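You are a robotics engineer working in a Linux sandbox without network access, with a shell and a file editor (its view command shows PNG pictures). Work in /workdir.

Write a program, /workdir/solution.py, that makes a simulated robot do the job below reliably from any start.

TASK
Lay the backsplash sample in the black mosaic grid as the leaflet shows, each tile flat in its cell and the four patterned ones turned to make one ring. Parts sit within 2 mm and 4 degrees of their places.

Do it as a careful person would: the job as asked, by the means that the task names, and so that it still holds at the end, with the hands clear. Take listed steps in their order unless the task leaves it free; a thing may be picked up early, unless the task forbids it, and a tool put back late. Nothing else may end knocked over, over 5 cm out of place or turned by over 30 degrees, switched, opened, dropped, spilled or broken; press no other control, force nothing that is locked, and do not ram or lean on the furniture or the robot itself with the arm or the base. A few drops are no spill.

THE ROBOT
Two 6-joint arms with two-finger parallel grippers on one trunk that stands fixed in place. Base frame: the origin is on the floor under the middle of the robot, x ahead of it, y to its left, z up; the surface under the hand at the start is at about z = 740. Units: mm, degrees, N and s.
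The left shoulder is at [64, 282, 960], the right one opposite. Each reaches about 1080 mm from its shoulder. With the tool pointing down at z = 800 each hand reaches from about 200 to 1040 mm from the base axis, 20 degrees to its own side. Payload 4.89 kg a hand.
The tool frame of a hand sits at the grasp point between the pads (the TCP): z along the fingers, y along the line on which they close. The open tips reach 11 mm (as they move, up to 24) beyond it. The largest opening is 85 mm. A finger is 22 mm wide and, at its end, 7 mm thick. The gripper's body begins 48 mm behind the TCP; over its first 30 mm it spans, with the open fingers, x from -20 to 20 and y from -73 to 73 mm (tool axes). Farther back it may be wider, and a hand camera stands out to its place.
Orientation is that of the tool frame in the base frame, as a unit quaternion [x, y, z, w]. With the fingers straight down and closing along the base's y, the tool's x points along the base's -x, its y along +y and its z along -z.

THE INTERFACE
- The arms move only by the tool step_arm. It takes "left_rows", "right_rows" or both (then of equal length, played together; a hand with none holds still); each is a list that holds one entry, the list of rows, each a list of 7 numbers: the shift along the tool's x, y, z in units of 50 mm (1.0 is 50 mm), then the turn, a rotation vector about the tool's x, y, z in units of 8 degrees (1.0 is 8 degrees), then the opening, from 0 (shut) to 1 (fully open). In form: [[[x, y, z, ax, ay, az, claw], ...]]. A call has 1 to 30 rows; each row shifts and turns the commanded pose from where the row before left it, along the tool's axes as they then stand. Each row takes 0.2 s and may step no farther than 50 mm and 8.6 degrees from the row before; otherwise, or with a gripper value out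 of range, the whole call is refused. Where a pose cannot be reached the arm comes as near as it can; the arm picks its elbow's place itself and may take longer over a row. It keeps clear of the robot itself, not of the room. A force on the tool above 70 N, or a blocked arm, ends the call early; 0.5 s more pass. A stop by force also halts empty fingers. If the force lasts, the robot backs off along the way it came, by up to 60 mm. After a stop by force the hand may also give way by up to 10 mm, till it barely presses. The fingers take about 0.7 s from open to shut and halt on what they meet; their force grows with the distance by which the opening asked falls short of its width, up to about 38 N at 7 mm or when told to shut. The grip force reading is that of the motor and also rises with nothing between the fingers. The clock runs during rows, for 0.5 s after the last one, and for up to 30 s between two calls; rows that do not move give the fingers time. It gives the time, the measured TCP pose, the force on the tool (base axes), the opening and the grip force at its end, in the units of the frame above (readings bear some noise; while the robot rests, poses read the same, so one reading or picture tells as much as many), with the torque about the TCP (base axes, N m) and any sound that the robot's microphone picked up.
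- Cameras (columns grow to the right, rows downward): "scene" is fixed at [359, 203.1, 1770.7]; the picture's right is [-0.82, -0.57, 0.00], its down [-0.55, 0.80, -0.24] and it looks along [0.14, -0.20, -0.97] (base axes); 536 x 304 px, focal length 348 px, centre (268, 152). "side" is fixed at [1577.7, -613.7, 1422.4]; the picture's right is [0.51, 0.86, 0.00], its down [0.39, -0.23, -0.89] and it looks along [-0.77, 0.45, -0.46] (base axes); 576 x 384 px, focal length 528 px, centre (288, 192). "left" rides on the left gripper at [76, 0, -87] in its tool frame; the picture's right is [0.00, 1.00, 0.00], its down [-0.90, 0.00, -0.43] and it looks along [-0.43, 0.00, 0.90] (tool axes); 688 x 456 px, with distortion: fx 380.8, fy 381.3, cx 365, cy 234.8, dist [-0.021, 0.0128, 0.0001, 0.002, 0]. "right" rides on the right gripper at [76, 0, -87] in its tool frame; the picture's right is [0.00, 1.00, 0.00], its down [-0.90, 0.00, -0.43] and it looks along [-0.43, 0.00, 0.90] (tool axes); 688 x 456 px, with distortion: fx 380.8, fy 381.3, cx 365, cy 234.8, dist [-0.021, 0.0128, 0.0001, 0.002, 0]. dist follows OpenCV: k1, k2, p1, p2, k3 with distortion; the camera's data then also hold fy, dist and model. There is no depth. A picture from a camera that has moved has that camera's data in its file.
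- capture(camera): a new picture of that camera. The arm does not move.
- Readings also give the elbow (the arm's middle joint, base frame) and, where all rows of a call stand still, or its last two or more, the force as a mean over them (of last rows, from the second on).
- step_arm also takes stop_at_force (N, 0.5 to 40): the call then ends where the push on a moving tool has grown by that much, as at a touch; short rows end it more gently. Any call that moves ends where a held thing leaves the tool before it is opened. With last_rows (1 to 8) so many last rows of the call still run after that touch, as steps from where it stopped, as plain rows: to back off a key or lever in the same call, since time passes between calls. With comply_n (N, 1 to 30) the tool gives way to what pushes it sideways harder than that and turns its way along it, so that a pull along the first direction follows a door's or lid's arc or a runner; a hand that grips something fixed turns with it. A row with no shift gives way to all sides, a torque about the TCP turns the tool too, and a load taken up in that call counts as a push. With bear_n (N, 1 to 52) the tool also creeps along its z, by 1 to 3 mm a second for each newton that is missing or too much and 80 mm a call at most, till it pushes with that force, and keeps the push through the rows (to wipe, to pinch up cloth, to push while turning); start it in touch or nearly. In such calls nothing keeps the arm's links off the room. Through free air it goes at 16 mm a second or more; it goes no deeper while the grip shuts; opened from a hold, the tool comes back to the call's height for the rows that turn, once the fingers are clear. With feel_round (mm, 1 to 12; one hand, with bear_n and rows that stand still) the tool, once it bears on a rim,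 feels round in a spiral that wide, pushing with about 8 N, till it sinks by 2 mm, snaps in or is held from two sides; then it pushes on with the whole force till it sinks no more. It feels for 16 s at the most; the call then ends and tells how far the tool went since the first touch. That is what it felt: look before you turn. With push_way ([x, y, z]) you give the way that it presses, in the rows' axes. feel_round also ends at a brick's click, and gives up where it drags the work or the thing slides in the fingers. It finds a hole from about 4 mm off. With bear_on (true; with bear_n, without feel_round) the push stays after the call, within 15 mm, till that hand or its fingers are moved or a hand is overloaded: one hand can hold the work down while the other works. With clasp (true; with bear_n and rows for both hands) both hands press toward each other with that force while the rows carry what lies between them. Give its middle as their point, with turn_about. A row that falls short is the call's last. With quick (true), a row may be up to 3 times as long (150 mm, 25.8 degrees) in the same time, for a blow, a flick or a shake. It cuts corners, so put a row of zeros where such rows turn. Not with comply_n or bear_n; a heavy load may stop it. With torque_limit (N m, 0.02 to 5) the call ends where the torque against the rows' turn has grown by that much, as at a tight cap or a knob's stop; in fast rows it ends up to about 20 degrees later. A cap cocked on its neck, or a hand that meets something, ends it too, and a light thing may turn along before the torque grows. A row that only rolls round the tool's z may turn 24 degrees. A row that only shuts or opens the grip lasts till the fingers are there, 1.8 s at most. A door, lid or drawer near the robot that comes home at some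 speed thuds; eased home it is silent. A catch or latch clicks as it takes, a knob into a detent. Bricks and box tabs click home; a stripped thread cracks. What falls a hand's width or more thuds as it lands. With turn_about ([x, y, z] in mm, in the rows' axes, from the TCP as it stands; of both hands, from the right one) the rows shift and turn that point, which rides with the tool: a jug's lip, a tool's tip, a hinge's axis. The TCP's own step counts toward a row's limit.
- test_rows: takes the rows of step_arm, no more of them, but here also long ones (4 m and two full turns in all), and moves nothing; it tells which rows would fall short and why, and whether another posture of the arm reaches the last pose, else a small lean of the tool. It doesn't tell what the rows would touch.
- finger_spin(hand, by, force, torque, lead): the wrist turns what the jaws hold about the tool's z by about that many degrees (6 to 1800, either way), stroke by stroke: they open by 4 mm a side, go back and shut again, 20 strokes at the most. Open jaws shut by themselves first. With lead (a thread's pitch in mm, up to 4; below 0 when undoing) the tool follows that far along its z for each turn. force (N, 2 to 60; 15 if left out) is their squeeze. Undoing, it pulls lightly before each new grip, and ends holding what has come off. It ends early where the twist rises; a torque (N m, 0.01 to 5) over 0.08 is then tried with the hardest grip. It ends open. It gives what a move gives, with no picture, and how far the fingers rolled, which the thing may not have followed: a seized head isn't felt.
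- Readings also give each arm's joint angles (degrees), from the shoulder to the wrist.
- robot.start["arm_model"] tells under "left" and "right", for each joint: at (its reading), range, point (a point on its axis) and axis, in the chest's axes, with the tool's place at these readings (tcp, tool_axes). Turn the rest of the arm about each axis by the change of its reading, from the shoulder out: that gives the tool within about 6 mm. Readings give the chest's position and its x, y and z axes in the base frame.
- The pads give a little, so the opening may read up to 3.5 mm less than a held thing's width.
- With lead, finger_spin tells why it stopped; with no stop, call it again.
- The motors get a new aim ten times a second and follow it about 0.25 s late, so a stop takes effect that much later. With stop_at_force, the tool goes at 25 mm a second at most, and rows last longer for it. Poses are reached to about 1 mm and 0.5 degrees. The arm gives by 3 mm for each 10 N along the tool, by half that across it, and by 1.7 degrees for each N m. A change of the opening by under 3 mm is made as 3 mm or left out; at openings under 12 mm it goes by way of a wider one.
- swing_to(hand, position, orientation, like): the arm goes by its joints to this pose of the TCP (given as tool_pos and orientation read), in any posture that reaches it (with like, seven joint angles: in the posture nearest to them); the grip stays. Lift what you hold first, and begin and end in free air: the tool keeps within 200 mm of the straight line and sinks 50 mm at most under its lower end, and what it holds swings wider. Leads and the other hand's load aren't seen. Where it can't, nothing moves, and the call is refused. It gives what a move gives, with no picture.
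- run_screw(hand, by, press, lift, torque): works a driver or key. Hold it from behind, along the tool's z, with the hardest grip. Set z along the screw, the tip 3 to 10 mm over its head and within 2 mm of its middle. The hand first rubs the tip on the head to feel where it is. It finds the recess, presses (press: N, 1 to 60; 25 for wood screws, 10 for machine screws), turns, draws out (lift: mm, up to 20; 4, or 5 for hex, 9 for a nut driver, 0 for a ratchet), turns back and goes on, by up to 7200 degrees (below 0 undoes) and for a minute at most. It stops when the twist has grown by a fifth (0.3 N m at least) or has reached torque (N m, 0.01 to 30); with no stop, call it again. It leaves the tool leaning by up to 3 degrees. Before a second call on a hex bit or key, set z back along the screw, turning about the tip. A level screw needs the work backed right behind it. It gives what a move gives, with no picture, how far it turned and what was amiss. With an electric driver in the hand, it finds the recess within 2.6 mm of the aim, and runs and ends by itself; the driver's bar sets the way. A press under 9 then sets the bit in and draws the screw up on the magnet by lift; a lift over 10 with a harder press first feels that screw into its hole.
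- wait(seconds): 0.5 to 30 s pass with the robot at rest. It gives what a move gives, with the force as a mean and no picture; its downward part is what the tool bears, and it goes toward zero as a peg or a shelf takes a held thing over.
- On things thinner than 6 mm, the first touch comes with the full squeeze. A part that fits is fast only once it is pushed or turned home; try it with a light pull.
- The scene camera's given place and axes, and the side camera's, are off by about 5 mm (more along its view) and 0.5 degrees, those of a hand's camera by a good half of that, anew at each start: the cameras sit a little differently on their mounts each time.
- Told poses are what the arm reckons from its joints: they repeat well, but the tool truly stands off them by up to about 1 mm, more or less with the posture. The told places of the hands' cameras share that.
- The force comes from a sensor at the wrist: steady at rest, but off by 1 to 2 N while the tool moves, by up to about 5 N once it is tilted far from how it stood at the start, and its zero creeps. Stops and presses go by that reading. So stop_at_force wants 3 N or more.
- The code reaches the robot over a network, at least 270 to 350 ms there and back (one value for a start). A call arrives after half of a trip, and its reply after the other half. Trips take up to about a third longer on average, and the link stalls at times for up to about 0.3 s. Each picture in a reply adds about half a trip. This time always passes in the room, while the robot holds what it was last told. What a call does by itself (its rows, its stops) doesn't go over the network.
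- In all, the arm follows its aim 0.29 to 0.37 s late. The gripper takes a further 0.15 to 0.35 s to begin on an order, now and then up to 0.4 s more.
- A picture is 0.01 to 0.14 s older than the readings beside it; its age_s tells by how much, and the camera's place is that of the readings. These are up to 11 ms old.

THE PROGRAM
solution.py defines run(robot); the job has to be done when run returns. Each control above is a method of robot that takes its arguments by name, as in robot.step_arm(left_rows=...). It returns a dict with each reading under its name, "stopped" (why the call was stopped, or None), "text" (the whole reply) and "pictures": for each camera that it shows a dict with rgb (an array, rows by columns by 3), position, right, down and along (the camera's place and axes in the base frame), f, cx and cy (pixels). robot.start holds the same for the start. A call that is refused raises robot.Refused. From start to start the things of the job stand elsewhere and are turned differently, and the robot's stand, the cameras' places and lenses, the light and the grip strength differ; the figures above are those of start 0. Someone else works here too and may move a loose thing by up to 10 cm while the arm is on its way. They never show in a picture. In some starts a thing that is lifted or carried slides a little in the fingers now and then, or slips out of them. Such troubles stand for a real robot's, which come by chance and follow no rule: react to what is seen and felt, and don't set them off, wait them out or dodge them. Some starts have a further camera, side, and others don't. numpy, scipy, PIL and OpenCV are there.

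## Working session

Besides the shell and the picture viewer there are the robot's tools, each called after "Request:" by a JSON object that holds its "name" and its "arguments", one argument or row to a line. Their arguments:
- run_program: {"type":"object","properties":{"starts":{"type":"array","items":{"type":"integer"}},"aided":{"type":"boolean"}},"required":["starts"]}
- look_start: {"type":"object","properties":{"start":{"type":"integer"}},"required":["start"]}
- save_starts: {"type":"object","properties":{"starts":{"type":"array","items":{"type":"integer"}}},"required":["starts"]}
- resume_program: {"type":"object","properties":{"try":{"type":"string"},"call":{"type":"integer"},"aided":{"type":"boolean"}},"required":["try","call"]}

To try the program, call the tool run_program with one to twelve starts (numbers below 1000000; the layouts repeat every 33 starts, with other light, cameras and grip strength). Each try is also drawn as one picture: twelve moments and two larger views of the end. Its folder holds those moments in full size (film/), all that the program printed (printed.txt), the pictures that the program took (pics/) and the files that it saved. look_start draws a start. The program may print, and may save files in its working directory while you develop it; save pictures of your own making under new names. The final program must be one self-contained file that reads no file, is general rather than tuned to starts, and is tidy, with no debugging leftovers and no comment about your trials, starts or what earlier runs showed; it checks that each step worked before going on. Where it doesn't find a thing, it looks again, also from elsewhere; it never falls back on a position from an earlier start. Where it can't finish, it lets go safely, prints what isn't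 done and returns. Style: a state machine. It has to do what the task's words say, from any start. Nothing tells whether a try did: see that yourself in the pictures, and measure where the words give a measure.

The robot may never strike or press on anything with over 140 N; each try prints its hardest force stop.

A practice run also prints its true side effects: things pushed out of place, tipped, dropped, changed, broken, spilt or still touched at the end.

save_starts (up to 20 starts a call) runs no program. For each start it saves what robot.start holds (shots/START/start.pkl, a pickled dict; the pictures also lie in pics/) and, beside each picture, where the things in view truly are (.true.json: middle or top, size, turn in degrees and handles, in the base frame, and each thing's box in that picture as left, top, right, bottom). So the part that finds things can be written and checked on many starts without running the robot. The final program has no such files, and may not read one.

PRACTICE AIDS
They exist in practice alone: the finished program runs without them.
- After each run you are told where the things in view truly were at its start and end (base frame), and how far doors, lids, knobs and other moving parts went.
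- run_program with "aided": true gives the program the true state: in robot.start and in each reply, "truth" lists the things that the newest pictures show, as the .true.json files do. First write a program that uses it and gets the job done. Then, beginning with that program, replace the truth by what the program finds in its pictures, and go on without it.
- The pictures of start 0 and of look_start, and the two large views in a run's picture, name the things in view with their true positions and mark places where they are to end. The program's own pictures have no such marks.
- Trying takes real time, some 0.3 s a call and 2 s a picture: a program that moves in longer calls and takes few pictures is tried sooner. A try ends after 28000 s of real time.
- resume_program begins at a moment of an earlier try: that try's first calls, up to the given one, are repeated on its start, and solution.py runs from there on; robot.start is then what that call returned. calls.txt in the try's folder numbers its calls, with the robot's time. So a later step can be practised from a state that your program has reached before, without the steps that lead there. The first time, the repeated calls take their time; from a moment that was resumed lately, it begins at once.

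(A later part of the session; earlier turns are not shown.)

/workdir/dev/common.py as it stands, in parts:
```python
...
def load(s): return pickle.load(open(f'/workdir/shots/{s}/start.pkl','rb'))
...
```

```bash
cd /workdir/dev; cat parts/45_world*; cat ev.sh lg.sh; cat wrap.py
```

```text
SEATED = 2.2    # a tile that looks nearer to its seat than this has dropped in between the ribs


@dataclass(eq=False)
class Tile:
    """A tile that is not yet in its cell; a stray one lies on the grid or on another tile."""
    kind: Kind
    pose: np.ndarray
    doubt: float
    stray: bool = False

    def top(self, xy):
        """The height of its upper face over these places."""
        normal = frame_of(self.pose)[:3, 2]
        return self.pose[2] + (self.kind.size[2] / 2 - (xy - self.pose[:2]) @ normal[:2]) / normal[2]


def gripped(tool, pose, quarter):
    """A tile's frame in the tool's, once the fingers have shut on it and squared it up."""
    square_on = frame_of([0, 0, 0, 0, 0, quarter * 90 * DEG])
    held = np.linalg.inv(tool) @ frame_of(pose) @ square_on
    pitch = np.arctan2(-held[2, 0], -held[0, 0])
    return frame_of([held[0, 3], 0, held[2, 3], 0, np.pi - pitch, 0]) @ np.linalg.inv(square_on)


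@dataclass
class Load:
    """A tile in a hand."""
    tile: Tile
    quarter: int
    held: np.ndarray    # its frame in the tool's
    troubles: int = 0

    def solid(self, view):
        return box(view.tool @ self.held, np.add(self.tile.kind.size, 2))

    def measure(self, view):
        """Finds how the tile sits between the fingers; tells whether the picture shows it there."""
        square_on = frame_of([0, 0, 0, 0, 0, self.quarter * 90 * DEG])
        guess, sigma = view.tool @ self.held @ square_on, [5, 1, 1, 0.4 * DEG, 3 * DEG, 0.6 * DEG]

        def fits(*ranges):
            for slide, sink, pitch in itertools.product(*ranges):
                yield fit_tile([view], self.tile.kind, guess @ frame_of([slide, 0, sink, 0, pitch * DEG, 0]), sigma, 2.5)

        fit = best_fit(fits((0, 4, -4, 9, -9), [0], [0]), 0.97)
        if fit.share < 0.8:
            slid = best_fit(fits((0, 6, -6, 13, -13), (0, -2.5, -5), (0, 10, -10, 22, -22)))
            fit = slid if slid.share > fit.share + 0.15 else fit
        if fit.share < (0.45 if self.tile.kind is LINER else 0.6):
            return False
        self.held = np.linalg.inv(view.tool) @ fit.frame @ np.linalg.inv(square_on)
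        return True


class World:
    """What is known of the grid, the tiles and their surroundings."""

    def __init__(self, grid):
        self.room, self.grid = None, grid
        self.tiles, self.filled = [], set()
        self.vouched = set()    # filled cells that have stood a close look from two sides
        self.felt = set()       # filled cells on whose tile a fingertip has been put
        self.proud = set()      # cells whose tile stood proud under the fingertip
        self.hints = []         # kinds and places of what may be missing tiles
        self.attempts = []      # what has been tried at which place
        self.examined = []      # the hints that have been followed since a tile was last lost

    def cell(self, number):
        """The frame of a tile that sits in this cell."""
        return frame_of(self.grid) @ frame_of(seat_in_grid(number))

    def empty(self, kind=None):
        return [n for n, cell in enumerate(PLAN) if n not in self.filled and kind in (None, cell[0])]

    def loose(self, kind):
        return [tile for tile in self.tiles if tile.kind is kind]

    def missing(self):
        return [kind for kind in KINDS if len(self.loose(kind)) < len(self.empty(kind))]

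    def note(self, key, place):
        self.attempts.append((key, place[:2].copy()))

    def tried(self, key, place):
        return any(key == old and np.linalg.norm(place[:2] - xy) < 6 for old, xy in self.attempts)

    def known(self):
        """Kind and pose of every tile, loose or laid."""
        return [(t.kind, t.pose) for t in self.tiles] + [(PLAN[n][0], pose_of(self.cell(n))) for n in self.filled]

    def things(self, *but):
        """Pose and size of the grid and of the loose tiles."""
        return [(self.grid, GRID_SIZE)] + [(t.pose, t.kind.size) for t in self.tiles if t not in but]

    def solids(self, *but):
        """The tiles, loose or laid, as solids that hide things; laid ones lean enough to leave their own edges free."""
        return ([box(frame_of(t.pose), t.kind.size) for t in self.tiles if t not in but]
                + [box(self.cell(n), np.subtract(PLAN[n][0].size, PLAN[n][0].rounding * 0.7))
                   for n in self.filled if n not in but])

    def floor(self, xy, *but):
        """The height of whatever lies under these places."""
        height = np.maximum(self.room.top[self.room.index(xy)], TABLE_Z)
        local = turned(xy - self.grid[:2], -self.grid[5])
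        over = gap_to(xy, self.grid, GRID_SIZE)
        if over.min() < 0:
            relief = np.where(rib_distance(local) < RIB_FOOT, GRID_RIDGE, np.where(over > -13, GRID_PLATE, GRID_FLOOR))
            height = np.where(over < 0, GRID_Z + relief, height)
            for n in self.filled:
                size = PLAN[n][0].size
                height[gap_to(local, seat_in_grid(n), size) < 0] = GRID_Z + GRID_FLOOR + size[2]
        for tile in self.tiles:
            if tile not in but:
                height = np.maximum(height, tile.top(xy) * (gap_to(xy, tile.pose, tile.kind.size) < 0))
        return height

    # -- the grid and what sits in it

    def set_grid(self, pose):
        """Takes a new pose of the grid, which looks the same from either end."""
        self.grid = np.array([pose[0], pose[1], GRID_Z, 0, 0, self.grid[5] + wrap(pose[5] - self.grid[5], np.pi)])

    def see_grid(self, view, loose=1.0, fixed=False):
        """Measures the grid in a picture, about where it was, and makes the two agree: by moving the grid or,
        if that is taken as fixed, the picture. Gives the fit; None if the grid doesn't show there."""
        fit = fit_grid([view], self.grid, 3 + loose, self.solids(), loose, self.filled)
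        if fit.support < 60 or fit.share < 0.5 or fit.spread[:2].max() > 0.4 * loose:
            return None
        if not fixed:
            self.set_grid(fit.pose)
        view.frame = frame_of(self.grid) @ np.linalg.inv(fit.frame) @ view.frame
        return fit

    def seek_grid(self, view, loose=1.0):
        """The same for a grid that may have been moved."""
        before = self.grid
        fit = self.see_grid(view, loose)
        if fit is None:
            self.set_grid(find_grid(view, before[:2] - 330, before[:2] + 330)[1])
            fit = self.see_grid(view, max(loose, 5))
        if fit is None:
            self.grid = before
        return fit

    def sits(self, view, cell):
        """Whether the right tile sits in a cell, the right way round; None if the picture doesn't show the cell."""
        kind, seat = PLAN[cell][0], self.cell(cell)
        if view.sees(apply(seat, np.insert(outline((0, 0), 0, kind.size), 2, kind.size[2] / 2, 1))).mean() < 0.9:
            return None
        starts = sorted(itertools.product((0, 3.5, -3.5, 7, -7), repeat=2), key=np.linalg.norm)
        fit = best_fit(fit_tile([view], kind, seat @ frame_of([x, y, 0, 0, 0, 0]), [2, 2, 0.5, 0.005, 0.005, 2 * DEG],
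                                2.0, self.solids(cell), partial(colour_ends, kind)) for x, y in starts)
        face = np.insert(patch(*[(-0.35 * side, 0.35 * side) for side in kind.size[:2]]), 2, kind.size[2] / 2, 1)
        shades = shades_of(view.sample(view.rgb, view.project(apply(seat, face))[None])[0], view.bench)
        if kind is PATTERNED:
            dot = np.linalg.norm(face[:, :2] + np.array(kind.size[:2]) / 2, axis=1) < DOT_RADIUS - 1
            right_face = shades["yellow"][dot].mean() > 0.3
        else:
            right_face = kind is WHITE or shades[kind.colour].mean() > 0.3
        return bool(right_face and fit.share > 0.55 and misfit(kind, fit.frame, seat) < SEATED)

    # -- the loose tiles

    def search_spots(self, near=None):
        """Places from which to look the bench over, those near a given one first."""
        room, spots = self.room, [self.grid[:2]]
        likely = (ndimage.distance_transform_edt(room.usable == 0) * room.PITCH < 110) & (room.inland > 10)
        left = room.xy[::4, ::4][likely[::4, ::4]]
        left = left[gap_to(left, self.grid, GRID_SIZE) > 0]
        while len(left):
            apart = np.linalg.norm(left[:, None] - left, axis=-1)
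            best = (apart < 170).sum(1).argmax()
            spots.append(left[best])
            left = left[apart[best] >= 170]
        if near is None:
            return spots[1:] + spots[:1]
        return [near[:2], *sorted(spots, key=lambda spot: np.linalg.norm(spot - near[:2]))]

    def chart(self, view, z, reach):
        """A chart of just the part of the bench that a picture shows."""
        rough = Chart(view, z, AREA_LOW, AREA_HIGH, 20.0, reach=reach)
        xy = rough.xy[rough.seen]
        return Chart(view, z, xy.min(0) - 20, xy.max(0) + 20, 2.5, reach=reach) if len(xy) else None

    def in_open(self, view, xy):
        """The share of these places on the bench that nothing tall hides."""
        return 1 - self.room.hidden(view.eye, np.insert(xy, 2, TABLE_Z + 10, 1)).mean()

    def sightings(self, view, chart, shades):
        """The tiles that lie flat on the bench and wholly in the picture."""
        seen = []
        for score, kind, pose in spot_tiles(chart, shades):
            size = np.array(kind.size[:2])
            edge, rim = outline(pose, pose[5], size + 2), outline(pose, pose[5], size + 22)
            rim = rim[(chart.at(chart.seen, rim) > 0.5) & (gap_to(rim, self.grid, GRID_SIZE) > 0)]
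            on_bench = chart.at(shades["bench"], rim).mean() if len(rim) >= 15 else 0
            needed = max(np.interp(self.in_open(view, edge), [0.3, 0.85, 1], [0.85, 0.6, 0.35]), 0.7 * (score < 0.68))
            if on_bench < needed or chart.at(chart.seen, edge).mean() < 0.93 or gap_to(edge, self.grid, GRID_SIZE).min() < -8:
                continue
            distance = np.linalg.norm(view.eye - pose[:3])
            others = [solid for solid in self.solids() if np.linalg.norm(solid[0][:2, 3] - pose[:2]) > 20]
            fit = fit_tile([view], kind, frame_of(pose), [4, 4, 0.01, 1e-4, 1e-4, 4 * DEG], 4, others, colour_change)
            if fit.share > (0.4 if score > 0.85 and distance < 300 else 0.5):
                seen.append(Tile(kind, lying(kind, fit.pose, fit.pose[5]), distance / 200))
            elif score > 0.85 and distance > 300:
                seen.append(Tile(kind, pose, 2 + distance / 200))
        return seen

    def notice(self, view, reach=520.0):
        """Brings the loose tiles up to date with a picture; gives those that it showed."""
        chart = self.chart(view, TABLE_Z + 10, reach)
        if chart is None:
            return []
        shades, shown = chart.shades(view.bench), []
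        for new in self.sightings(view, chart, shades):
            core = outline(new.pose, new.pose[5], np.array(new.kind.size[:2]) * 0.7)
            there = [t for t in self.tiles if t not in shown and gap_to(core, t.pose, t.kind.size).min() < 0]
            if any(t.stray for t in there):
                continue
            old = next((t for t in there if t.kind is new.kind), None)
            self.tiles = [t for t in self.tiles if t not in there or t is old]
            if old is None:
                self.tiles.append(new)
            else:
                turn = wrap(new.pose[5] - old.pose[5], 2 * np.pi / old.kind.turns)
                new.pose[5] = old.pose[5] + turn
                off = np.linalg.norm(new.pose[:2] - old.pose[:2]) + 25 * abs(turn)
                if new.doubt < 1.3 * old.doubt or off > 2 * new.doubt + 2:
                    old.pose, old.doubt = new.pose, new.doubt
            shown.append(old or new)
        for tile in [t for t in self.tiles if t not in shown]:
            face = tile.pose[:2] + turned(patch(*[(-0.4 * s, 0.4 * s) for s in tile.kind.size[:2]], 4), tile.pose[5])
            if chart.at(shades["bench"], face).mean() > 0.6 and self.in_open(view, face) > 0.9:
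                self.tiles.remove(tile)
        return shown

    def unexplained(self, charts, views):
        """The colours in some charts, played down where known tiles account for them."""
        each = [chart.shades(view.bench) for chart, view in zip(charts, views)]
        seen = np.maximum(sum(chart.seen for chart in charts), 1).astype(np.float32)
        shades = {name: sum(one[name] for one in each) / seen for name in each[0]}
        for kind, pose in self.known():
            for name in ("white", "blue", "yellow") if kind is PATTERNED else (kind.colour,):
                shades[name][gap_to(charts[0].xy, pose, kind.size) < 1] *= 0.35
        return shades

    def gather_hints(self, view):
        """Notes where a picture shows something like a missing tile, however it lies."""
        chart = self.missing() and self.chart(view, GRID_Z + 14, 750)
        for _, kind, pose in spot_tiles(chart, self.unexplained([chart], [view]), self.missing(), 0.4) if chart else ():
            near_bench = self.room.inland[self.room.index(outline(pose, pose[5], kind.size))] > 0
            if near_bench.mean() > 0.5 and self.in_open(view, pose[None, :2]) and all(
                    other is not kind or np.linalg.norm(place[:2] - pose[:2]) > 12
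                    for other, place in self.examined + self.known()):
                self.hints.append((kind, pose[:2]))

    def find_stray(self, views, kind, near):
        """A tile that lies near a place at any height and tilt, from two pictures; None if they show none."""
        guesses = []
        for z in TABLE_Z + kind.size[2] + np.arange(0, 28, 5.4):
            charts = [Chart(view, z, near - 115, near + 115, 2.5) for view in views]
            guesses += [(score, pose + [0, 0, z - TABLE_Z - kind.size[2], 0, 0, 0])
                        for score, _, pose in spot_tiles(charts[0], self.unexplained(charts, views), [kind], 0.35)
                        if np.linalg.norm(pose[:2] - near) < 50]
        tilts = np.array([(0, 0), (1, 0), (-1, 0), (0, 1), (0, -1)]) * 10 * DEG
        fit = best_fit(fit_tile(views, kind, frame_of(pose + [0, 0, 0, *tilt, 0]), [4, 4, 4, 0.15, 0.15, 0.1], 4,
                                [solid for solid in self.solids() if solid[0][2, 3] > pose[2] - 4])
                       for _, pose in sorted(guesses, key=lambda guess: -guess[0])[:3] for tilt in tilts)
        if fit is None or fit.share < 0.45:
            return None
        known = any(other is kind and np.linalg.norm(pose[:3] - fit.pose[:3]) < 7 for other, pose in self.known())
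        at_hand = self.room.usable[self.room.index(fit.pose)] or gap_to(fit.pose[:2], self.grid, GRID_SIZE) < 50
        return Tile(kind, fit.pose, 1.5, True) if at_hand and not known else None

    def account_for(self, kind, near, views):
        """Settles, from two pictures of a place, whether a tile lies loose there, sits in a cell or lies astray."""
        for view in views:
            self.notice(view)
        cells = [n for n in self.empty(kind) if np.linalg.norm(self.cell(n)[:2, 3] - near) < 40 and n not in self.proud]
        seated = {n for n in cells if all(self.sits(view, n) for view in views)}
        self.filled |= seated
        stray = (kind in self.missing() or (cells and not seated)) and self.find_stray(views, kind, near)
        if stray:
            own = {n for n in cells if misfit(kind, frame_of(stray.pose), self.cell(n)) < SEATED}
            self.tiles += [] if own else [stray]
            self.filled |= own
        self.vouched |= self.filled & set(cells)
        self.proud = set()

    def see_stray(self, view, tile):
        """Measures a stray tile anew; tells whether the picture shows it."""
        fit = fit_tile([view], tile.kind, frame_of(tile.pose), [2, 2, 0.3, 0.01, 0.01, 2 * DEG], 2.5)
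        tile.pose = fit.pose + [0, 0, 0, 0, 0, np.round((tile.pose[5] - fit.pose[5]) / (2 * np.pi)) * 2 * np.pi]
        return fit.share > 0.4


#!/bin/bash
# ev.sh start|dir : notable events of a run
./lg.sh $1 0 9999 400 | awk '/FAULT|TROUBLE|EXAMINE|SEARCH|stray|STRAY|SURVEY|MOVE_GRID|DRAG_TILE|sits .* False|PUT_BACK|SET_DOWN|LOOK_CL|cell None|Traceback|Error|stop: [^TN]|held False|grid None/' | grep -v "^#0 " | sed 's/ 0.0 0.0//; s/ open.*-> / -> /' | cut -c1-${2:-150}
#!/bin/bash
# lg.sh start from to : log lines between call numbers, compacted
d=$(ls -d /workdir/runs/*_start$1 | tail -1); [ -d "$1" ] && d=$1
awk -v a=${2:-0} -v b=${3:-99999} '/^#[0-9]/{n=substr($1,2)+0} n>=a&&n<=b' $d/log.txt | grep -v " pic " | sed 's/np.float64//g; s/the force on the tool changed by as much as was asked; the commanded pose now lies on the row.s line, as far along as the tool got/TOUCH/; s/, 0.0, 0.0,/,/g; s/, / /g; s/ margin 6.0//; s/ tilt 0$//; s/ cpu=[0-9]*//' | cut -c1-${4:-170}


# ======================= dev wrapper (not part of the final program) =======================
import pickle, time, traceback, functools
LOG = []
def log(*a):
    LOG.append(' '.join(str(x) for x in a))
def r1(x, n=1):
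    return np.round(np.asarray(x, float), n).tolist()
def p6(p):
    return r1(np.r_[p[:3], np.asarray(p[3:6]) / DEG])
class Rec:
    def __init__(self, robot):
        self._r, self.start, self.Refused, self.calls, self.truth, self.t = robot, robot.start, robot.Refused, [], robot.start.get('truth'), 0
        self.hardest = 0
    def __getattr__(self, name):
        def call(**k):
            reply = getattr(self._r, name)(**k)
            keep = {a: b for a, b in reply.items() if a != 'pictures'}
            keep['pictures'] = {c: {**p, 'rgb': None} for c, p in reply.get('pictures', {}).items()}
            self.calls.append((name, k, keep))
            if name == 'capture' and 'truth' in reply: self.truth = reply['truth']
            self.t = reply.get('t', self.t)
            if name == 'step_arm':
                side = 'left' if 'left_rows' in k else 'right'
                if reply['stopped'] or 'short' in reply['text'] or 'sound' in reply['text'].lower():
                    extra = [l for l in reply['text'].split('\n') if 'short' in l or 'sound' in l.lower()]
                    log(f'   #{len(self.calls)} stop:', reply['stopped'], extra, r1(reply[side + '_tool_pos']), 'F', reply[side + '_ft_force'], 'w', reply[side + '_gripper_width'])
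            if name == 'test_rows' and 'short' in reply['text']: log(f'   #{len(self.calls)} test:', reply['text'][:170])
            if name == 'capture': log(f'   #{len(self.calls)} pic', k['camera'])
            return reply
        return call
REC = None
def true_of(name, xy):
    c = [t for t in REC.truth or [] if name in t['name']]
    if not c: return None
    t = min(c, key=lambda t: np.linalg.norm(np.array(t['centre'][:2]) - xy[:2]))
    return t
def err(name, pose, period):
    t = true_of(name, pose)
    if t is None: return ''
    return f"err {r1(pose[:3] - t['centre'])} {wrap(pose[5] / DEG - t['yaw'], period):.1f} tilt {t['tilt']}"
def spy(cls, name, after):
    f = getattr(cls, name)
    @functools.wraps(f)
    def g(self, *a, **k):
        out = f(self, *a, **k)
        try: after(self, out, *a, **k)
        except Exception: log('spy failed', name, traceback.format_exc()[-300:])
        return out
    setattr(cls, name, g)
def state_spy(name):
    f = getattr(Job, name)
    @functools.wraps(f)
    def g(self):
        m = self.move; d = ''
        if name == 'pick': d = f'{m.grasp.tile.kind.name}{' STRAY' * m.grasp.tile.stray} {p6(m.grasp.tile.pose)} {m.grasp.key} open {m.grasp.opening} cost {m.grasp.cost:.0f} -> cell {m.cell} margin {self.planner.margin}'
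        if name in ('drag_tile', 'move_grid'): d = f'{type(m).__name__} {getattr(m, "tile", None) and (m.tile.kind.name, p6(m.tile.pose), m.tile.stray)} {tuple(x if isinstance(x, str) else round(float(x)) for x in m.key)} {p6(m.aim)} shift {r1(m.shift)} margin {self.planner.margin}'
        if name == 'examine': d = str([(k.name, r1(x, 0)) for k, x in self.world.hints])
        if name == 'search': d = str(r1(self.unsearched[0], 0)) + str([k.name for k in self.world.missing()])
        if name != 'choose': log(f'#{len(REC.calls)} t={REC.t:.0f} cpu={time.process_time() - T0:.0f}', name.upper(), d)
        try: return f(self)
        except Trouble as e:
            log('  TROUBLE', e); raise
    setattr(Job, name, g)
for _n in 'survey calibrate take_stock choose look_closer search examine pick carry lay check feel_seat put_back set_down drag_tile move_grid inspect return_grid recover finish'.split(): state_spy(_n)
def _grid(w, fit, view, *a, **k):
    log('   grid', fit and f'{p6(fit.pose)} n {fit.support} share {fit.share:.2f} {err("grid", fit.pose, 180)}')
spy(World, 'see_grid', _grid)
_misfit, LASTMIS = misfit, [None]
def misfit(*a):
    LASTMIS[0] = _misfit(*a); return LASTMIS[0]
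def _sits(w, ok, view, cell):
    t = true_of(PLAN[cell][0].name, w.cell(cell)[:3, 3]); c = pose_of(w.cell(cell))
    if ok is not True or len(w.filled) < 16 or LASTMIS[0] > 1.5:
        log(f'   sits {cell} {ok} mis {LASTMIS[0] and round(LASTMIS[0], 1)}', t and f"true off {r1(np.array(t['centre']) - c[:3])} {wrap(t['yaw'] - c[5] / DEG, 360 / PLAN[cell][0].turns):.0f} tilt {t['tilt']}")
    LASTMIS[0] = None
spy(World, 'sits', _sits)
spy(World, 'find_stray', lambda w, t, views, kind, near: log('   stray', t and f'{p6(t.pose)} {err(kind.name, t.pose, 360 / kind.turns)}'))
spy(World, 'see_stray', lambda w, ok, view, t: log('   see_stray', ok, f'{p6(t.pose)} {err(t.kind.name, t.pose, 360 / t.kind.turns)}'))
def _notice(w, shown, view, *a, **k):
    e = [(np.linalg.norm(t.pose[:2] - (true_of(t.kind.name, t.pose) or {'centre': t.pose})['centre'][:2]), t) for t in shown]
    log(f'   notice {len(shown)} known', [len(w.loose(k)) for k in KINDS], 'errs', [(t.kind.name[0], round(d, 1)) for d, t in e if d > 1.5])
spy(World, 'notice', _notice)
def _measure(l, ok, view):
    sq = frame_of([0, 0, 0, 0, 0, l.quarter * 90 * DEG])
    log('   held', ok, p6(pose_of(np.linalg.inv(frame_of([0, 0, 0, 0, np.pi, 0])) @ l.held @ sq)), err(l.tile.kind.name, pose_of(view.tool @ l.held), 360 / l.tile.kind.turns))
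spy(Load, 'measure', _measure)
spy(Arm, 'feel_down', lambda a, out, z: log(f'   feel {out:.1f} at {p6(a.aim)} F {r1(a.force)}'))
spy(Arm, 'settle', lambda a, out, aim, tol: log(f'   settled #{len(REC.calls)} off {p6(a.aim - a.unwound(aim))}'))
spy(Planner, 'regrasp', lambda p, g, old: log('   regrasp', g and f'{p6(g.aim)} open {g.opening} cost {g.cost:.0f}', err(old.tile.kind.name, old.tile.pose, 360 / old.tile.kind.turns)))
_solve = solve_mount
def solve_mount(fits):
    out = _solve(fits); log('   mount', r1(np.r_[out[0][:3], out[0][3:] / DEG], 2), 'grid', p6(out[1]), f'miss {out[2]:.2f}', err('grid', out[1], 180)); return out
_touch = Job.touch
def touch(self, arm, aim):
    out = _touch(self, arm, aim)
    if __import__('sys')._getframe(1).f_code.co_name == 'feel_seat':
        w = self.world; cell = min(range(16), key=lambda n: np.linalg.norm(w.cell(n)[:2, 3] - aim[:2])); c = w.cell(cell)[:3, 3]; t = true_of(PLAN[cell][0].name, c); f0 = arm.force[2]; more = []
        if FAULTS.get('bear'):
            arm.play(arm.still(5), bear_n=5.0); more += [arm.aim[2] - aim[2], arm.force[2]]
            arm.play(arm.still(5), bear_n=5.0); more += [arm.aim[2] - aim[2], arm.force[2]]
        log(f'   TAP {cell} {arm.side} h {out:.2f} F {f0:.1f} more', r1(more, 2), 'at', r1([*aim[:2], aim[5] / DEG], 0), 'lean', r1(arm.aim[3:5] / DEG), t and f"true off {r1(np.array(t['centre']) - c, 0)} tilt {t['tilt']}")
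    return out
Job.touch = touch
T0 = 0
FAULTS = {}
RNG = None
_travel, _let_go = Job.travel, Job.let_go
def travel(self, goal):
    if self.load and not hasattr(self.load, 'diced'):
        self.load.diced = True
        if RNG.random() < FAULTS.get('drop', 0):
            arm = self.arm; start, end = arm.aim, arm.unwound(goal); share = RNG.uniform(0.45, 1.0)
            _travel(self, start + share * (end - start))
            log(f'  FAULT drop at {p6(arm.aim)}'); arm.grip(arm.width + 12); arm.opening = 0.0
            self.held_on('injected')
    _travel(self, goal)
def let_go(self):
    if self.move.cell is not None and self.load.troubles == 0 and not self.load.tile.stray and RNG.random() < FAULTS.get('miss', 0):
        arm = self.arm; off = RNG.uniform(3, 9) * heading(RNG.uniform(0, 7)); turn = RNG.choice([0, 0, RNG.uniform(-14, 14)])
        log(f'  FAULT miss by {r1(off)} {turn:.0f}')
        arm.move(moved(arm.aim, z=12), arm.aim + [*off, 12, 0, 0, turn * DEG], step=10.0)
    _let_go(self)
Job.travel, Job.let_go = travel, let_go
def run(robot):
    global REC, T0, JOB, RNG
    RNG = np.random.default_rng(int(abs(sum(robot.start['left_tool_pos'])) * 10) + FAULTS.get('seed', 0))
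    T0 = time.process_time(); REC = Rec(robot); JOB = Job(REC)
    try: JOB.run()
    except Exception:
        log(traceback.format_exc()); print(traceback.format_exc()[-600:])
    finally:
        print(f'calls {len(REC.calls)} pics {sum(c[0] == "capture" for c in REC.calls)} t {REC.t:.0f} cpu {time.process_time() - T0:.0f}')
        if getattr(robot, 'replaying', None) is not True:
            open('log.txt', 'w').write('\n'.join(LOG) + '\n')
            pickle.dump(({**robot.start, 'pictures': {c: {**p, 'rgb': None} for c, p in robot.start['pictures'].items()}}, REC.calls), open('calls.pkl', 'wb'))
```

```bash
cd /workdir/dev; cat parts/50_arm*; sed -n 1,75p parts/10_base*
```

```text
# ------------------------------------------------------------------ the arms
#
# An aim is [x, y, z, lean x, lean y, yaw] of a TCP. The lean says which way and
# how far the fingers point off the vertical; the camera looks along the yaw.

DOWN = Rotation.from_euler("y", np.pi)
OPEN = 85.0
ROW_SHIFT, ROW_TURN, MOST_ROWS = 50.0, 8 * DEG, 30


class Trouble(Exception):
    """A step did not work out."""


def axes_of(aims):
    aims = np.asarray(aims, float)
    zero = np.zeros_like(aims[..., 0])
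    lean = Rotation.from_rotvec(np.stack([aims[..., 4], -aims[..., 3], zero], -1))
    return (lean * Rotation.from_rotvec(np.stack([zero, zero, aims[..., 5]], -1)) * DOWN).as_matrix()


def tool_frame(aim):
    frame = np.eye(4)
    frame[:3, :3], frame[:3, 3] = axes_of(aim), aim[:3]
    return frame


def aim_of(frame):
    point = frame[:3, 2]
    lean = unit(point[:2]) * np.arctan2(np.hypot(*point[:2]), -point[2])
    upright = Rotation.from_rotvec([-lean[1], lean[0], 0]).as_matrix() @ frame[:3, :3]
    return np.r_[frame[:3, 3], lean, np.arctan2(-upright[1, 0], -upright[0, 0])]


def moved(aim, x=0.0, y=0.0, z=0.0):
    return np.asarray(aim, float) + [x, y, z, 0, 0, 0]


def at_height(aim, z):
    return moved(aim, z=z - aim[2])


def between(aims, shift, turn):
    """The way through the aims, in steps no longer than these."""
    way = [aims[0]]
    for a, b in zip(aims, aims[1:]):
        count = max(np.linalg.norm(b[:3] - a[:3]) / shift,
                    (abs(b[5] - a[5]) + np.linalg.norm(b[3:5] - a[3:5])) / turn)
        way += list(np.linspace(a, b, int(np.ceil(count - 1e-6)) + 1)[1:])
    return np.array(way)


def hand_spheres(width):
    """Centres (tool frame) and radii of balls that hold the gripper and its camera."""
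    half, tip = width / 2, tip_length(width)
    balls = [(0, 0, z, 42) for z in (-85, -115, -145, -175, -205, -240, -265)]
    balls += [(50, 0, -115, 24), (86, 0, -104, 33)]
    for s in (1, -1):
        balls += [(0, s * (half + 5), tip - 24, 16), (0, s * (half + 10), tip - 45, 20),
                  (0, s * min(half + 22, 54), -52, 22), (0, s * 42, -72, 24)]
    return np.array(balls, float)


class Arm:
    def __init__(self, robot, side, readings):
        self.robot, self.side, self.readings = robot, side, readings
        model = robot.start["arm_model"][side]
        point, axis = np.array(model["point"]), np.array(model["axis"])

        def apart(p, joint):
            return np.linalg.norm(np.cross(p - point[joint], axis[joint]))

        self.base = point[0] + robot.start["chest position"]
        self.upper, self.fore = apart(point[3], 1), apart(point[4], 3)
        self.wrist, self.hand = apart(point[5], 6), apart(np.array(model["tcp"]), 5)
        across = np.cross(UP, np.cross(axis[1], UP))
        self.offsets = [(point[k] - point[0]) @ across for k in (1, 3, 5)]
        self.roll_range = model["range"][6][1] * DEG
        self.lens = np.linalg.inv(self.tool) @ camera_frame(robot.start["pictures"][side])
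        self.mount, self.calibrated, self.bench = np.zeros(6), False, None
        self.outward = np.sign(self.base[1])
        self.rest = np.array([330, 520 * self.outward, 1240, 0, 0, 0])
        self.opening, self.parked = OPEN, False

    @property
    def tool(self):
        frame = np.eye(4)
        frame[:3, :3] = Rotation.from_quat(self.readings[self.side + "_orientation"]).as_matrix()
        frame[:3, 3] = self.readings[self.side + "_tool_pos"]
        return frame

    @property
    def aim(self):
        return self.unwound(aim_of(self.tool))

    @property
    def width(self):
        return self.readings[self.side + "_gripper_width"]

    @property
    def force(self):
        return np.array(self.readings[self.side + "_ft_force"], float)

    def bearing(self, wrists):
        """The heading of the plane in which the arm stands to put its wrist there."""
        way = wrists - self.base
        reach = np.maximum(np.hypot(way[..., 0], way[..., 1]), abs(self.offsets[2]) + 1)
        return np.arctan2(way[..., 1], way[..., 0]) - np.arcsin(self.offsets[2] / reach)

    def unwound(self, aims):
        """The same aims, with the yaws that the last joint can take."""
        aims = np.array(aims, float)
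        ahead = self.bearing(aims[..., :3] - self.hand * axes_of(aims)[..., 2])
        aims[..., 5] = ahead + wrap(aims[..., 5] - ahead)
        return aims

    def posture(self, aims, width):
        """For each aim: mm of reach to spare (below 0 if none), and balls that hold the arm."""
        axes = axes_of(aims)
        wrist = aims[:, :3] - self.hand * axes[:, :, 2]
        bearing = self.bearing(wrist)
        ahead = np.c_[heading(bearing), np.zeros(len(aims))]
        across = np.cross(UP, ahead)
        link = unit(np.cross(axes[:, :, 2], across))
        knuckle = wrist - self.wrist * link
        u, v = ((knuckle - self.base) * ahead).sum(1), knuckle[:, 2] - self.base[2]
        span = np.hypot(u, v)
        spare = np.minimum(self.upper + self.fore - span, span - 190)
        roll = np.arctan2((np.cross(-axes[:, :, 0], link) * axes[:, :, 2]).sum(1),
                          -(axes[:, :, 0] * link).sum(1))
        roll += np.round((aims[:, 5] - bearing - roll) / (2 * np.pi)) * 2 * np.pi
        spare[np.abs(roll) > self.roll_range - 4 * DEG] = -100
        spare[np.abs((axes[:, :, 2] * across).sum(1)) > np.cos(25 * DEG)] = -100
        bend = np.clip((self.upper ** 2 + span ** 2 - self.fore ** 2) / (2 * self.upper * span), -1, 1)
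        rise = np.arctan2(v, u) + np.arccos(bend)
        elbow = self.base + self.upper * (np.cos(rise)[:, None] * ahead + np.sin(rise)[:, None] * UP)
        end = knuckle - self.offsets[2] * across
        upper, fore = self.offsets[0] * across, self.offsets[1] * across
        capsules = [(self.base + upper, elbow + upper, 62, 9), (elbow + upper, elbow + fore, 68, 3),
                    (elbow + fore, end + fore, 48, 11), (end + fore - 0.15 * upper, knuckle, 50, 5),
                    (knuckle - 25 * link, wrist, 50, 4)]
        hand = hand_spheres(width)
        centres = [a + k * (b - a) for a, b, _, count in capsules for k in np.linspace(0, 1, count)]
        centres = np.concatenate([np.stack(centres, 1),
                                  aims[:, None, :3] + np.einsum("nij,kj->nki", axes, hand[:, :3])], 1)
        radii = np.r_[[r for _, _, r, count in capsules for _ in range(count)], hand[:, 3]]
        return spare, centres, radii

    def rows(self, aims, step, turn=ROW_TURN):
        way = between([self.aim, *aims], step, turn)
        axes, rows = axes_of(way), []
        for k in range(1, len(way)):
            shift = (way[k, :3] - way[k - 1, :3]) @ axes[k - 1] / ROW_SHIFT
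            turn = Rotation.from_matrix(axes[k - 1].T @ axes[k]).as_rotvec() / ROW_TURN
            rows.append([*map(float, shift), *map(float, turn), self.opening / OPEN])
        return rows

    def still(self, count):
        return [[0.0] * 6 + [self.opening / OPEN]] * count

    def play(self, rows, **options):
        """Plays rows; tells why they were stopped, if they were."""
        for k in range(0, len(rows), MOST_ROWS):
            reply = self.robot.step_arm(**{self.side + "_rows": [rows[k:k + MOST_ROWS]]}, **options)
            self.readings.update(reply)
            if reply["stopped"]:
                return reply["stopped"]
        return None

    def can_follow(self, aims):
        rows = self.rows(aims, 120.0, 25 * DEG)[:MOST_ROWS] or self.still(1)
        reply = self.robot.test_rows(**{self.side + "_rows": [rows]})
        return not reply.get(self.side + " hand would fall short")

    def move(self, *aims, step=45.0, **options):
        return self.play(self.rows(aims, step) + self.still(1), **options)

    def miss(self, aim):
        """How far the hand is from an aim, with turns counted at the end of a long tile."""
        off = self.unwound(aim) - self.aim
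        return np.linalg.norm(off[:2]) + 40 * abs(off[5])

    def settle(self, aim, tolerance):
        """Goes to an aim nearby. The arm ignores tiny steps, so it comes at it anew if it ends beside it."""
        stopped = self.move(aim, step=20.0)
        for _ in range(4):
            if stopped or self.miss(aim) < tolerance:
                break
            stopped = self.move(aim + [3, 3, 3, 0, 0, 2 * DEG], aim, step=20.0)
        if stopped or self.miss(aim) > 2 * tolerance + 1:
            raise Trouble(f"the {self.side} hand did not come to its place")

    def feel_down(self, z):
        """Sinks to a height, or till something is in the way; tells how far above it the hand stays."""
        self.move(at_height(self.aim, z), step=4.0, stop_at_force=4.0)
        return self.aim[2] - z

    def rise(self, by):
        return self.move(moved(self.aim, z=by), step=20.0)

    def grip(self, opening):
        self.opening = float(np.clip(opening, 0, OPEN))
        return self.play(self.still(3))

    def look(self):
        picture = self.robot.capture(camera=self.side)["pictures"][self.side]
        tool = camera_frame(picture) @ np.linalg.inv(self.lens)
        return View(picture, self.mount, tool, self.width, self.bench)


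def move_both(arms, aims):
    rows = [arm.rows([aim], 45.0) for arm, aim in zip(arms, aims)]
    count = max(map(len, rows)) + 1
    rows = [own + arm.still(count - len(own)) for arm, own in zip(arms, rows)]
    for k in range(0, count, MOST_ROWS):
        reply = arms[0].robot.step_arm(**{arm.side + "_rows": [own[k:k + MOST_ROWS]] for arm, own in zip(arms, rows)})
        arms[0].readings.update(reply)


"""Lays the backsplash sample in the mosaic grid, in the leaflet's order.

Lengths are in mm and angles in radians. A pose of a tile or of the grid is
[x, y, z, roll, pitch, yaw] of its middle in the base frame.
"""
import itertools
from dataclasses import dataclass, replace
from functools import partial

import cv2
import numpy as np
from scipy import ndimage
from scipy.optimize import linear_sum_assignment
from scipy.spatial import ConvexHull
from scipy.spatial.transform import Rotation

DEG = np.pi / 180
UP = np.array([0.0, 0.0, 1.0])

# ---------------------------------------------------------------- the things

TABLE_Z = 740.0
GRID_SIZE = np.array([236.0, 276.0, 20.0])
GRID_Z = TABLE_Z + GRID_SIZE[2] / 2
GRID_FLOOR = 5.0        # heights over the grid's middle
GRID_RIDGE = 9.0
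GRID_PLATE = 2.0
RIB_FOOT = 1.55         # half widths of a rib
RIB_CREST = 0.4


@dataclass(frozen=True)
class Kind:
    name: str
    colour: str
    size: tuple
    rounding: float
    turns: int          # in how many ways it looks the same from above


PATTERNED = Kind("patterned", "white", (48.0, 48.0, 10.0), 1.5, 1)
WHITE = Kind("long white", "white", (100.0, 48.0, 10.0), 1.5, 2)
GREEN = Kind("green", "green", (48.0, 48.0, 10.0), 1.5, 4)
LINER = Kind("blue liner", "blue", (100.0, 16.0, 16.0), 3.5, 2)
KINDS = (PATTERNED, WHITE, GREEN, LINER)
DOT_RADIUS, ARC_RADIUS, ARC_WIDTH = 13.7, 34.8, 16.4    # the pattern, from its yellow corner

# The leaflet's steps: kind, x, y and yaw in the grid. A patterned tile has its
# yellow corner at its own (-x, -y), so these yaws turn the arcs into one ring.
PLAN = (
    [(PATTERNED, 26 * sx, 26 * sy, q * 90 * DEG)
     for q, (sx, sy) in enumerate([(1, 1), (-1, 1), (-1, -1), (1, -1)])]
    + [(WHITE, 0, 78 * s, 0.0) for s in (1, -1)]
    + [(WHITE, 78 * s, 0, 90 * DEG) for s in (1, -1)]
    + [(GREEN, 78 * sx, 78 * sy, 0.0) for sx in (1, -1) for sy in (1, -1)]
    + [(LINER, 52 * sx, 114 * sy, 0.0) for sx in (1, -1) for sy in (1, -1)]
)

RIBS = (
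    [((104 * s, -124), (104 * s, 124)) for s in (1, -1)]
    + [((52 * s, -104), (52 * s, 104)) for s in (1, -1)]
    + [((0, 104 * s), (0, 124 * s)) for s in (1, -1)]
    + [((-104, y * s), (104, y * s)) for y in (52, 104, 124) for s in (1, -1)]
    + [((0, -52), (0, 52)), ((-52, 0), (52, 0))]
)

# ------------------------------------------------------------------ geometry


def unit(v):
    v = np.asarray(v, float)
    return v / np.maximum(np.linalg.norm(v, axis=-1, keepdims=True), 1e-12)


def wrap(angle, period=2 * np.pi):
```

```bash
cd /workdir/dev; ./lg.sh 109 60 100 220; echo ------; ./lg.sh 89 75 115 220
```

```text
#64 t=144 MOVE_GRID Drag None ('right' 'hook' 4 180) [750.8 -15.8 778.7 0.9] shift [-84.0 -1.3]
   grid [840.4 -14.0 749.6 -0.1 0.0 91.0] n 1082 share 0.97 err [0.4 1.0 -0.4] 0.0
   notice 3 known [4 4 4 4] errs [('p' (1.5)) ('g' (7.4))]
   settled #73 off [0.0 0.3 -0.5 0.2 -0.1 0.2]
   #74 stop: stopped in row 6 (right hand): TOUCH [] [752.2 -15.4 779.7] F [0.4 0.0 0.7] w 0.0
   feel 10.0 at [752.2 -15.4 779.7 0.1 -0.1 1.0] F [0.4 0.0 0.7]
   #76 stop: stopped in row 9 (right hand): the force on the tool passed its limit at 70 N (the readings are from after the stop); the commanded pose is now the measured one [] [724.0 -16.1 779.9] F [0.5 -0.1 -0.1] w 0.0
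   grid [814.1 -15.4 749.9 0.1 -0.0 90.8] n 803 share 0.93 err [-0.9 -0.4 -0.1] -0.2
#80 t=171 MOVE_GRID Drag None ('left' 'hook' 4 180) [726.2 -16.6 778.7 0.8] shift [-59.0 -0.8]
   grid [813.9 -15.4 749.8 0.1 -0.1 90.8] n 1064 share 0.95 err [-1.1 -0.4 -0.2] -0.2
   notice 6 known [4 4 4 4] errs [('p' (1.5)) ('g' (2.0)) ('g' (5.4))]
   settled #89 off [0.3 0.5 0.1 -0.2 -0.2 0.0]
   #90 stop: stopped in row 6 (left hand): TOUCH [] [726.3 -15.9 780.4] F [-1.2 -0.6 2.5] w 0.0
   feel 10.7 at [726.3 -15.9 780.4 -0.2 -0.1 0.8] F [-1.2 -0.6 2.5]
   grid [758.0 -15.5 749.6 -0.1 0.0 90.9] n 768 share 0.94 err [1.0 0.5 -0.4] -0.1
#97 t=200 PICK patterned [700.0 150.0 745.0 -89.1] ('left' 0 0) open 60.0 cost 0 -> cell 2
   notice 2 known [4 4 4 4] errs []
   regrasp [699.0 152.0 764.2 -88.9] open 60.0 cost 0 err [1.0 1.0 0.0] 0.1
   settled #102 off [-0.0 -0.2 -0.3 -0.0 0.2 0.2]
   feel 0.7 at [699.0 151.8 764.9 -0.0 0.2 -88.7] F [-0.5 -0.6 0.9]
------
#76 t=168 LAY 
   settled #78 off [0.4 0.1 -0.1 0.1]
   feel -0.5 at [810.1 270.4 764.7 -0.0 -0.1 -30.3] F [-0.7 -0.4 0.6]
#82 t=179 MOVE_GRID Drag None ('right' 'hook' 4 180) [722.0 -27.0 778.7 -0.2] shift [-64.0 0.3]
   grid [811.3 -28.8 749.8 -0.1 -0.0 90.1] n 1064 share 0.96 err [1.3 -0.8 -0.2] 0.1
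   notice 3 known [4 4 4 4] errs [('p' (2.0))]
   settled #91 off [0.2 0.3 0.2 0.1 -0.1 -0.3]
   #92 stop: stopped in row 6 (right hand): TOUCH [] [723.2 -28.9 779.8] F [-0.4 0.0 1.1] w 0.0
   feel 10.1 at [723.2 -28.9 779.8 0.1 -0.1 -0.6] F [-0.4 0.0 1.1]
   #94 stop: stopped in row 13 (right hand): the force on the tool passed its limit at 70 N (the readings are from after the stop); the commanded pose is now the measured one [] [669.2 -28.1 779.8] F [3.9 -1.2 4.8] w 0.0
   grid [760.8 -27.8 749.8 -0.1 0.0 89.2] n 805 share 0.94 err [-0.2 1.2 -0.2] 0.2
#98 t=208 PICK patterned [811.2 -379.6 745.0 -22.2] ('right' 3 0) open 60.0 cost 0 -> cell 3
   notice 1 known [4 4 4 4] errs [('p' (1.5))]
   regrasp [810.7 -379.5 764.2 -111.6] open 60.0 cost 0 err [-0.3 1.5 0.0] -0.6
   settled #103 off [-0.3 -0.5 0.4 -0.3 0.2 -0.0]
   feel 0.4 at [810.4 -380.0 764.6 -0.3 0.2 -111.6] F [0.0 -0.2 0.7]
#106 t=224 CARRY 
   held True [0.3 0.7 -19.9 0.1 -0.2 -0.1] err [-0.7 1.5 -0.3] 0.2
   grid [760.5 -27.7 749.9 -0.0 -0.0 89.2] n 586 share 0.92 err [-0.5 1.3 -0.1] 0.2
#109 t=228 LAY 
   settled #110 off [-0.1 -0.2 -0.7 0.1 -0.3 -0.0]
   feel 0.4 at [786.2 -2.1 781.6 -0.0 -0.2 -90.6] F [-0.5 0.2 0.8]
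#114 t=237 CHECK 
   grid [760.4 -27.9 749.8 -0.0 -0.0 89.2] n 770 share 0.89 err [-0.6 1.1 -0.2] 0.2
   sits 3 True mis 0.5 true off [-0.7 -0.7 0.0] -0
#115 t=237 FEEL_SEAT 
   settled #119 off [-0.1 -0.1 0.3 0.2 -0.0 -0.4]
   #120 stop: stopped in row 6 (right hand): TOUCH [] [786.7 -2.4 789.5] F [-0.4 -0.3 1.5] w 0.0
   feel 9.8 at [786.7 -2.4 789.5 0.2 -0.0 -91.0] F [-0.4 -0.3 1.5]
   TAP 3 right h 0.80 F 1.5 more [0.8 6.4 0.8 5.0] at [787.0 -2.0 -91.0] lean [0.2 -0.0] true off [-1.0 -1.0 0.0]
```

```bash
cd /workdir/dev; cat > t25.py <<'E'
import pickle,glob,sys,numpy as np
for d in sorted(glob.glob('/workdir/runs/01[3-9]_start*')):
    try: start,calls=pickle.load(open(d+'/calls.pkl','rb'))
    except Exception as e: continue
    prev=None
    for i,(n,k,r) in enumerate(calls):
        if n=='step_arm':
            side='left' if 'left_rows' in k else 'right'
            rows=k[side+'_rows'][0]
            if k.get('bear_n',0)>8:
                p=np.array(r[side+'_tool_pos']); q=np.array(prev[side+'_tool_pos'])
                print(d[-12:],i+1,side[0],len(rows),'d',np.round(p-q,1),'z',p[2],'F',r[side+'_ft_force'],'T',r[side+'_ft_torque'],'dt %.1f'%(r['t']-prev['t']),(r['stopped'] or '')[:45])
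            prev=r
E
python3 t25.py
```

```text
s/015_start3 59 l 3 d [0. 0. 0.] z 779.7 F [-3.5, 1.5, 10.8] T [0.07, -0.11, 0.03] dt 1.5 
s/015_start3 60 l 7 d [-28.7  -1.8  -0.1] z 779.6 F [9.7, 2.0, 12.3] T [0.11, -0.07, -0.04] dt 2.4 
s/015_start3 61 l 2 d [-5.   0.   0.2] z 779.8 F [-1.4, -0.2, 2.5] T [0.01, 0.07, 0.02] dt 1.6 stopped in row 2 (left hand): the force on th
s/015_start4 94 r 3 d [0.3 0.1 0. ] z 779.0 F [-2.2, -1.2, 11.5] T [-0.05, 0.09, 0.0] dt 1.4 
s/015_start4 95 r 17 d [-78.7   7.4   0.1] z 779.1 F [14.0, -1.8, 13.6] T [-0.01, -0.06, -0.06] dt 4.4 
s/015_start4 96 r 2 d [-4.8  0.1 -0.2] z 778.9 F [14.2, -1.2, 12.1] T [-0.05, -0.08, -0.04] dt 1.3 
s/015_start6 57 l 3 d [0. 0. 0.] z 779.5 F [-5.1, 2.7, 12.9] T [0.04, -0.09, 0.03] dt 1.5 
s/015_start6 58 l 25 d [-120.9   -2.2   -1.6] z 777.9 F [6.1, 0.7, 11.0] T [0.14, -0.21, -0.03] dt 5.9 
s/015_start6 59 l 1 d [-3.4 -0.4  0.1] z 778.0 F [4.8, 1.9, 10.9] T [0.07, -0.38, -0.03] dt 1.2 
s/016_start6 57 l 3 d [0. 0. 0.] z 779.4 F [-4.4, 2.4, 12.9] T [0.05, -0.02, 0.03] dt 1.5 
s/016_start6 58 l 17 d [-77.   -0.3   0.3] z 779.7 F [14.4, 0.2, 11.1] T [0.11, -0.08, -0.04] dt 4.4 
s/016_start6 59 l 2 d [-7.8 -0.5 -0.1] z 779.6 F [11.8, 3.0, 13.0] T [0.0, -0.03, -0.05] dt 1.3 
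s/016_start9 75 r 3 d [0. 0. 0.] z 779.7 F [-3.8, -1.3, 13.1] T [-0.14, 0.05, 0.0] dt 1.5 
s/016_start9 76 r 20 d [-91.2   0.3   0.2] z 779.9 F [14.9, -0.6, 16.7] T [-0.06, -0.14, 0.04] dt 5.0 
s/016_start9 77 r 2 d [-9.2  0.4 -0.2] z 779.7 F [12.2, -0.3, 8.2] T [-0.01, -0.02, 0.03] dt 1.3 
/017_start80 77 r 3 d [0.  0.1 0. ] z 779.8 F [-2.4, -1.7, 12.9] T [-0.03, 0.35, 0.03] dt 1.5 
/017_start80 78 r 13 d [-58.3   2.    0.4] z 780.2 F [13.2, -1.0, 11.6] T [-0.05, 0.02, 0.01] dt 3.6 
/017_start80 79 r 2 d [-6.1  0.2 -0.2] z 780.0 F [10.9, -1.7, 10.1] T [0.02, 0.04, -0.01] dt 1.3 
/017_start81 75 r 3 d [-0.1  0.   0. ] z 780.5 F [-3.8, -1.7, 11.9] T [-0.01, -0.04, -0.01] dt 1.6 
/017_start81 76 r 20 d [-92.1  -2.3  -0.1] z 780.4 F [11.8, -1.2, 17.4] T [0.05, -0.27, -0.07] dt 5.0 
/017_start81 77 r 2 d [-8.1  0.7  0. ] z 780.4 F [10.6, 0.5, 10.9] T [-0.04, -0.14, -0.06] dt 1.4 
/017_start84 57 l 3 d [-0.1  0.  -0.1] z 779.4 F [-3.7, 2.3, 12.9] T [0.02, 0.05, 0.01] dt 1.5 
/017_start84 58 l 18 d [-82.5   0.2   0. ] z 779.4 F [12.6, -0.4, 10.5] T [0.15, -0.08, 0.08] dt 4.5 
/017_start84 59 l 2 d [-7.2  0.7  0.3] z 779.7 F [13.3, -0.8, 8.8] T [0.05, -0.06, -0.02] dt 1.4 
018_start109 75 r 3 d [ 0.   0.  -0.1] z 779.6 F [-2.3, -1.6, 11.6] T [-0.01, 0.33, 0.05] dt 1.5 
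018_start109 76 r 17 d [-28.2  -0.7   0.3] z 779.9 F [0.5, -0.1, -0.1] T [0.04, 0.07, 0.01] dt 2.5 stopped in row 9 (right hand): the force on t
018_start109 91 l 3 d [ 0.   0.  -0.1] z 780.3 F [-3.8, 1.1, 11.2] T [0.11, -0.13, 0.0] dt 1.5 
018_start109 92 l 12 d [-54.2  -0.5   0.2] z 780.5 F [10.4, 0.8, 9.9] T [0.05, -0.16, -0.02] dt 3.3 
018_start109 93 l 1 d [-4.4 -0.5 -0.2] z 780.3 F [11.1, 0.3, 11.9] T [0.07, -0.25, 0.0] dt 1.1 
018_start111 77 r 3 d [0. 0. 0.] z 778.9 F [-1.9, -1.6, 10.8] T [0.06, 0.19, 0.01] dt 1.6 
018_start111 78 r 13 d [-57.7  -0.4   0.3] z 779.2 F [12.6, -1.4, 12.4] T [-0.01, -0.18, 0.01] dt 3.7 
018_start111 79 r 2 d [-6.3  0.4 -0.1] z 779.1 F [12.8, -1.7, 11.1] T [0.1, -0.09, -0.01] dt 1.5 
/018_start89 93 r 3 d [-0.1 -0.1  0. ] z 779.8 F [-3.9, -2.1, 13.0] T [-0.03, 0.03, 0.02] dt 1.5 
/018_start89 94 r 13 d [-53.9   0.9   0. ] z 779.8 F [3.9, -1.2, 4.8] T [-0.01, 0.05, 0.01] dt 3.6 stopped in row 13 (right hand): the force on 
/018_start89 323 l 3 d [ 0.  -0.1  0. ] z 779.4 F [-2.5, 1.6, 11.8] T [0.13, 0.17, 0.02] dt 1.5 
/018_start89 324 l 3 d [-7.8  0.9  0.2] z 779.6 F [13.9, -0.9, 9.0] T [0.13, -0.17, -0.1] dt 1.6 
/018_start89 325 l 2 d [-5.2 -0.3  0.1] z 779.7 F [15.1, 1.5, 10.7] T [0.12, -0.15, -0.1] dt 1.4 
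/018_start91 58 l 3 d [ 0.4 -0.3  0. ] z 779.2 F [-2.4, 1.4, 11.9] T [0.1, 0.25, -0.01] dt 1.5 
/018_start91 59 l 15 d [-67.8  -1.5   0.4] z 779.6 F [14.8, 0.3, 14.3] T [0.08, -0.1, -0.08] dt 3.9 
/018_start91 60 l 2 d [-8.1 -0.9 -0.3] z 779.3 F [11.2, 1.2, 9.8] T [0.04, -0.06, -0.03] dt 1.3 
/018_start92 57 l 3 d [ 0.   0.  -0.1] z 779.5 F [-3.1, 1.6, 11.0] T [0.06, -0.04, 0.02] dt 1.6 
/018_start92 58 l 12 d [-47.6  -0.1   0.1] z 779.6 F [-1.2, 0.9, 2.9] T [-0.1, 0.01, 0.0] dt 3.5 stopped in row 12 (left hand): the force on t
/018_start92 73 r 3 d [-0.2  0.   0. ] z 779.0 F [-3.9, -2.0, 12.6] T [-0.06, 0.0, -0.01] dt 1.7 
/018_start92 74 r 4 d [-4.8  0.  -2. ] z 777.0 F [-0.4, 0.5, 1.7] T [-0.03, 0.08, -0.01] dt 1.4 stopped in row 3 (right hand): the force on t
/018_start92 121 l 3 d [0. 0. 0.] z 779.5 F [-2.3, 2.7, 10.9] T [-0.15, 0.15, 0.0] dt 1.6 
/018_start92 122 l 13 d [-59.    0.5   0.1] z 779.6 F [10.9, 0.6, 6.7] T [-0.08, -0.16, 0.0] dt 3.6 
/018_start92 123 l 2 d [-5.  -0.3 -0.1] z 779.5 F [-1.0, 0.7, 3.4] T [-0.08, 0.11, -0.01] dt 1.6 stopped in row 2 (left hand): the force on th
```

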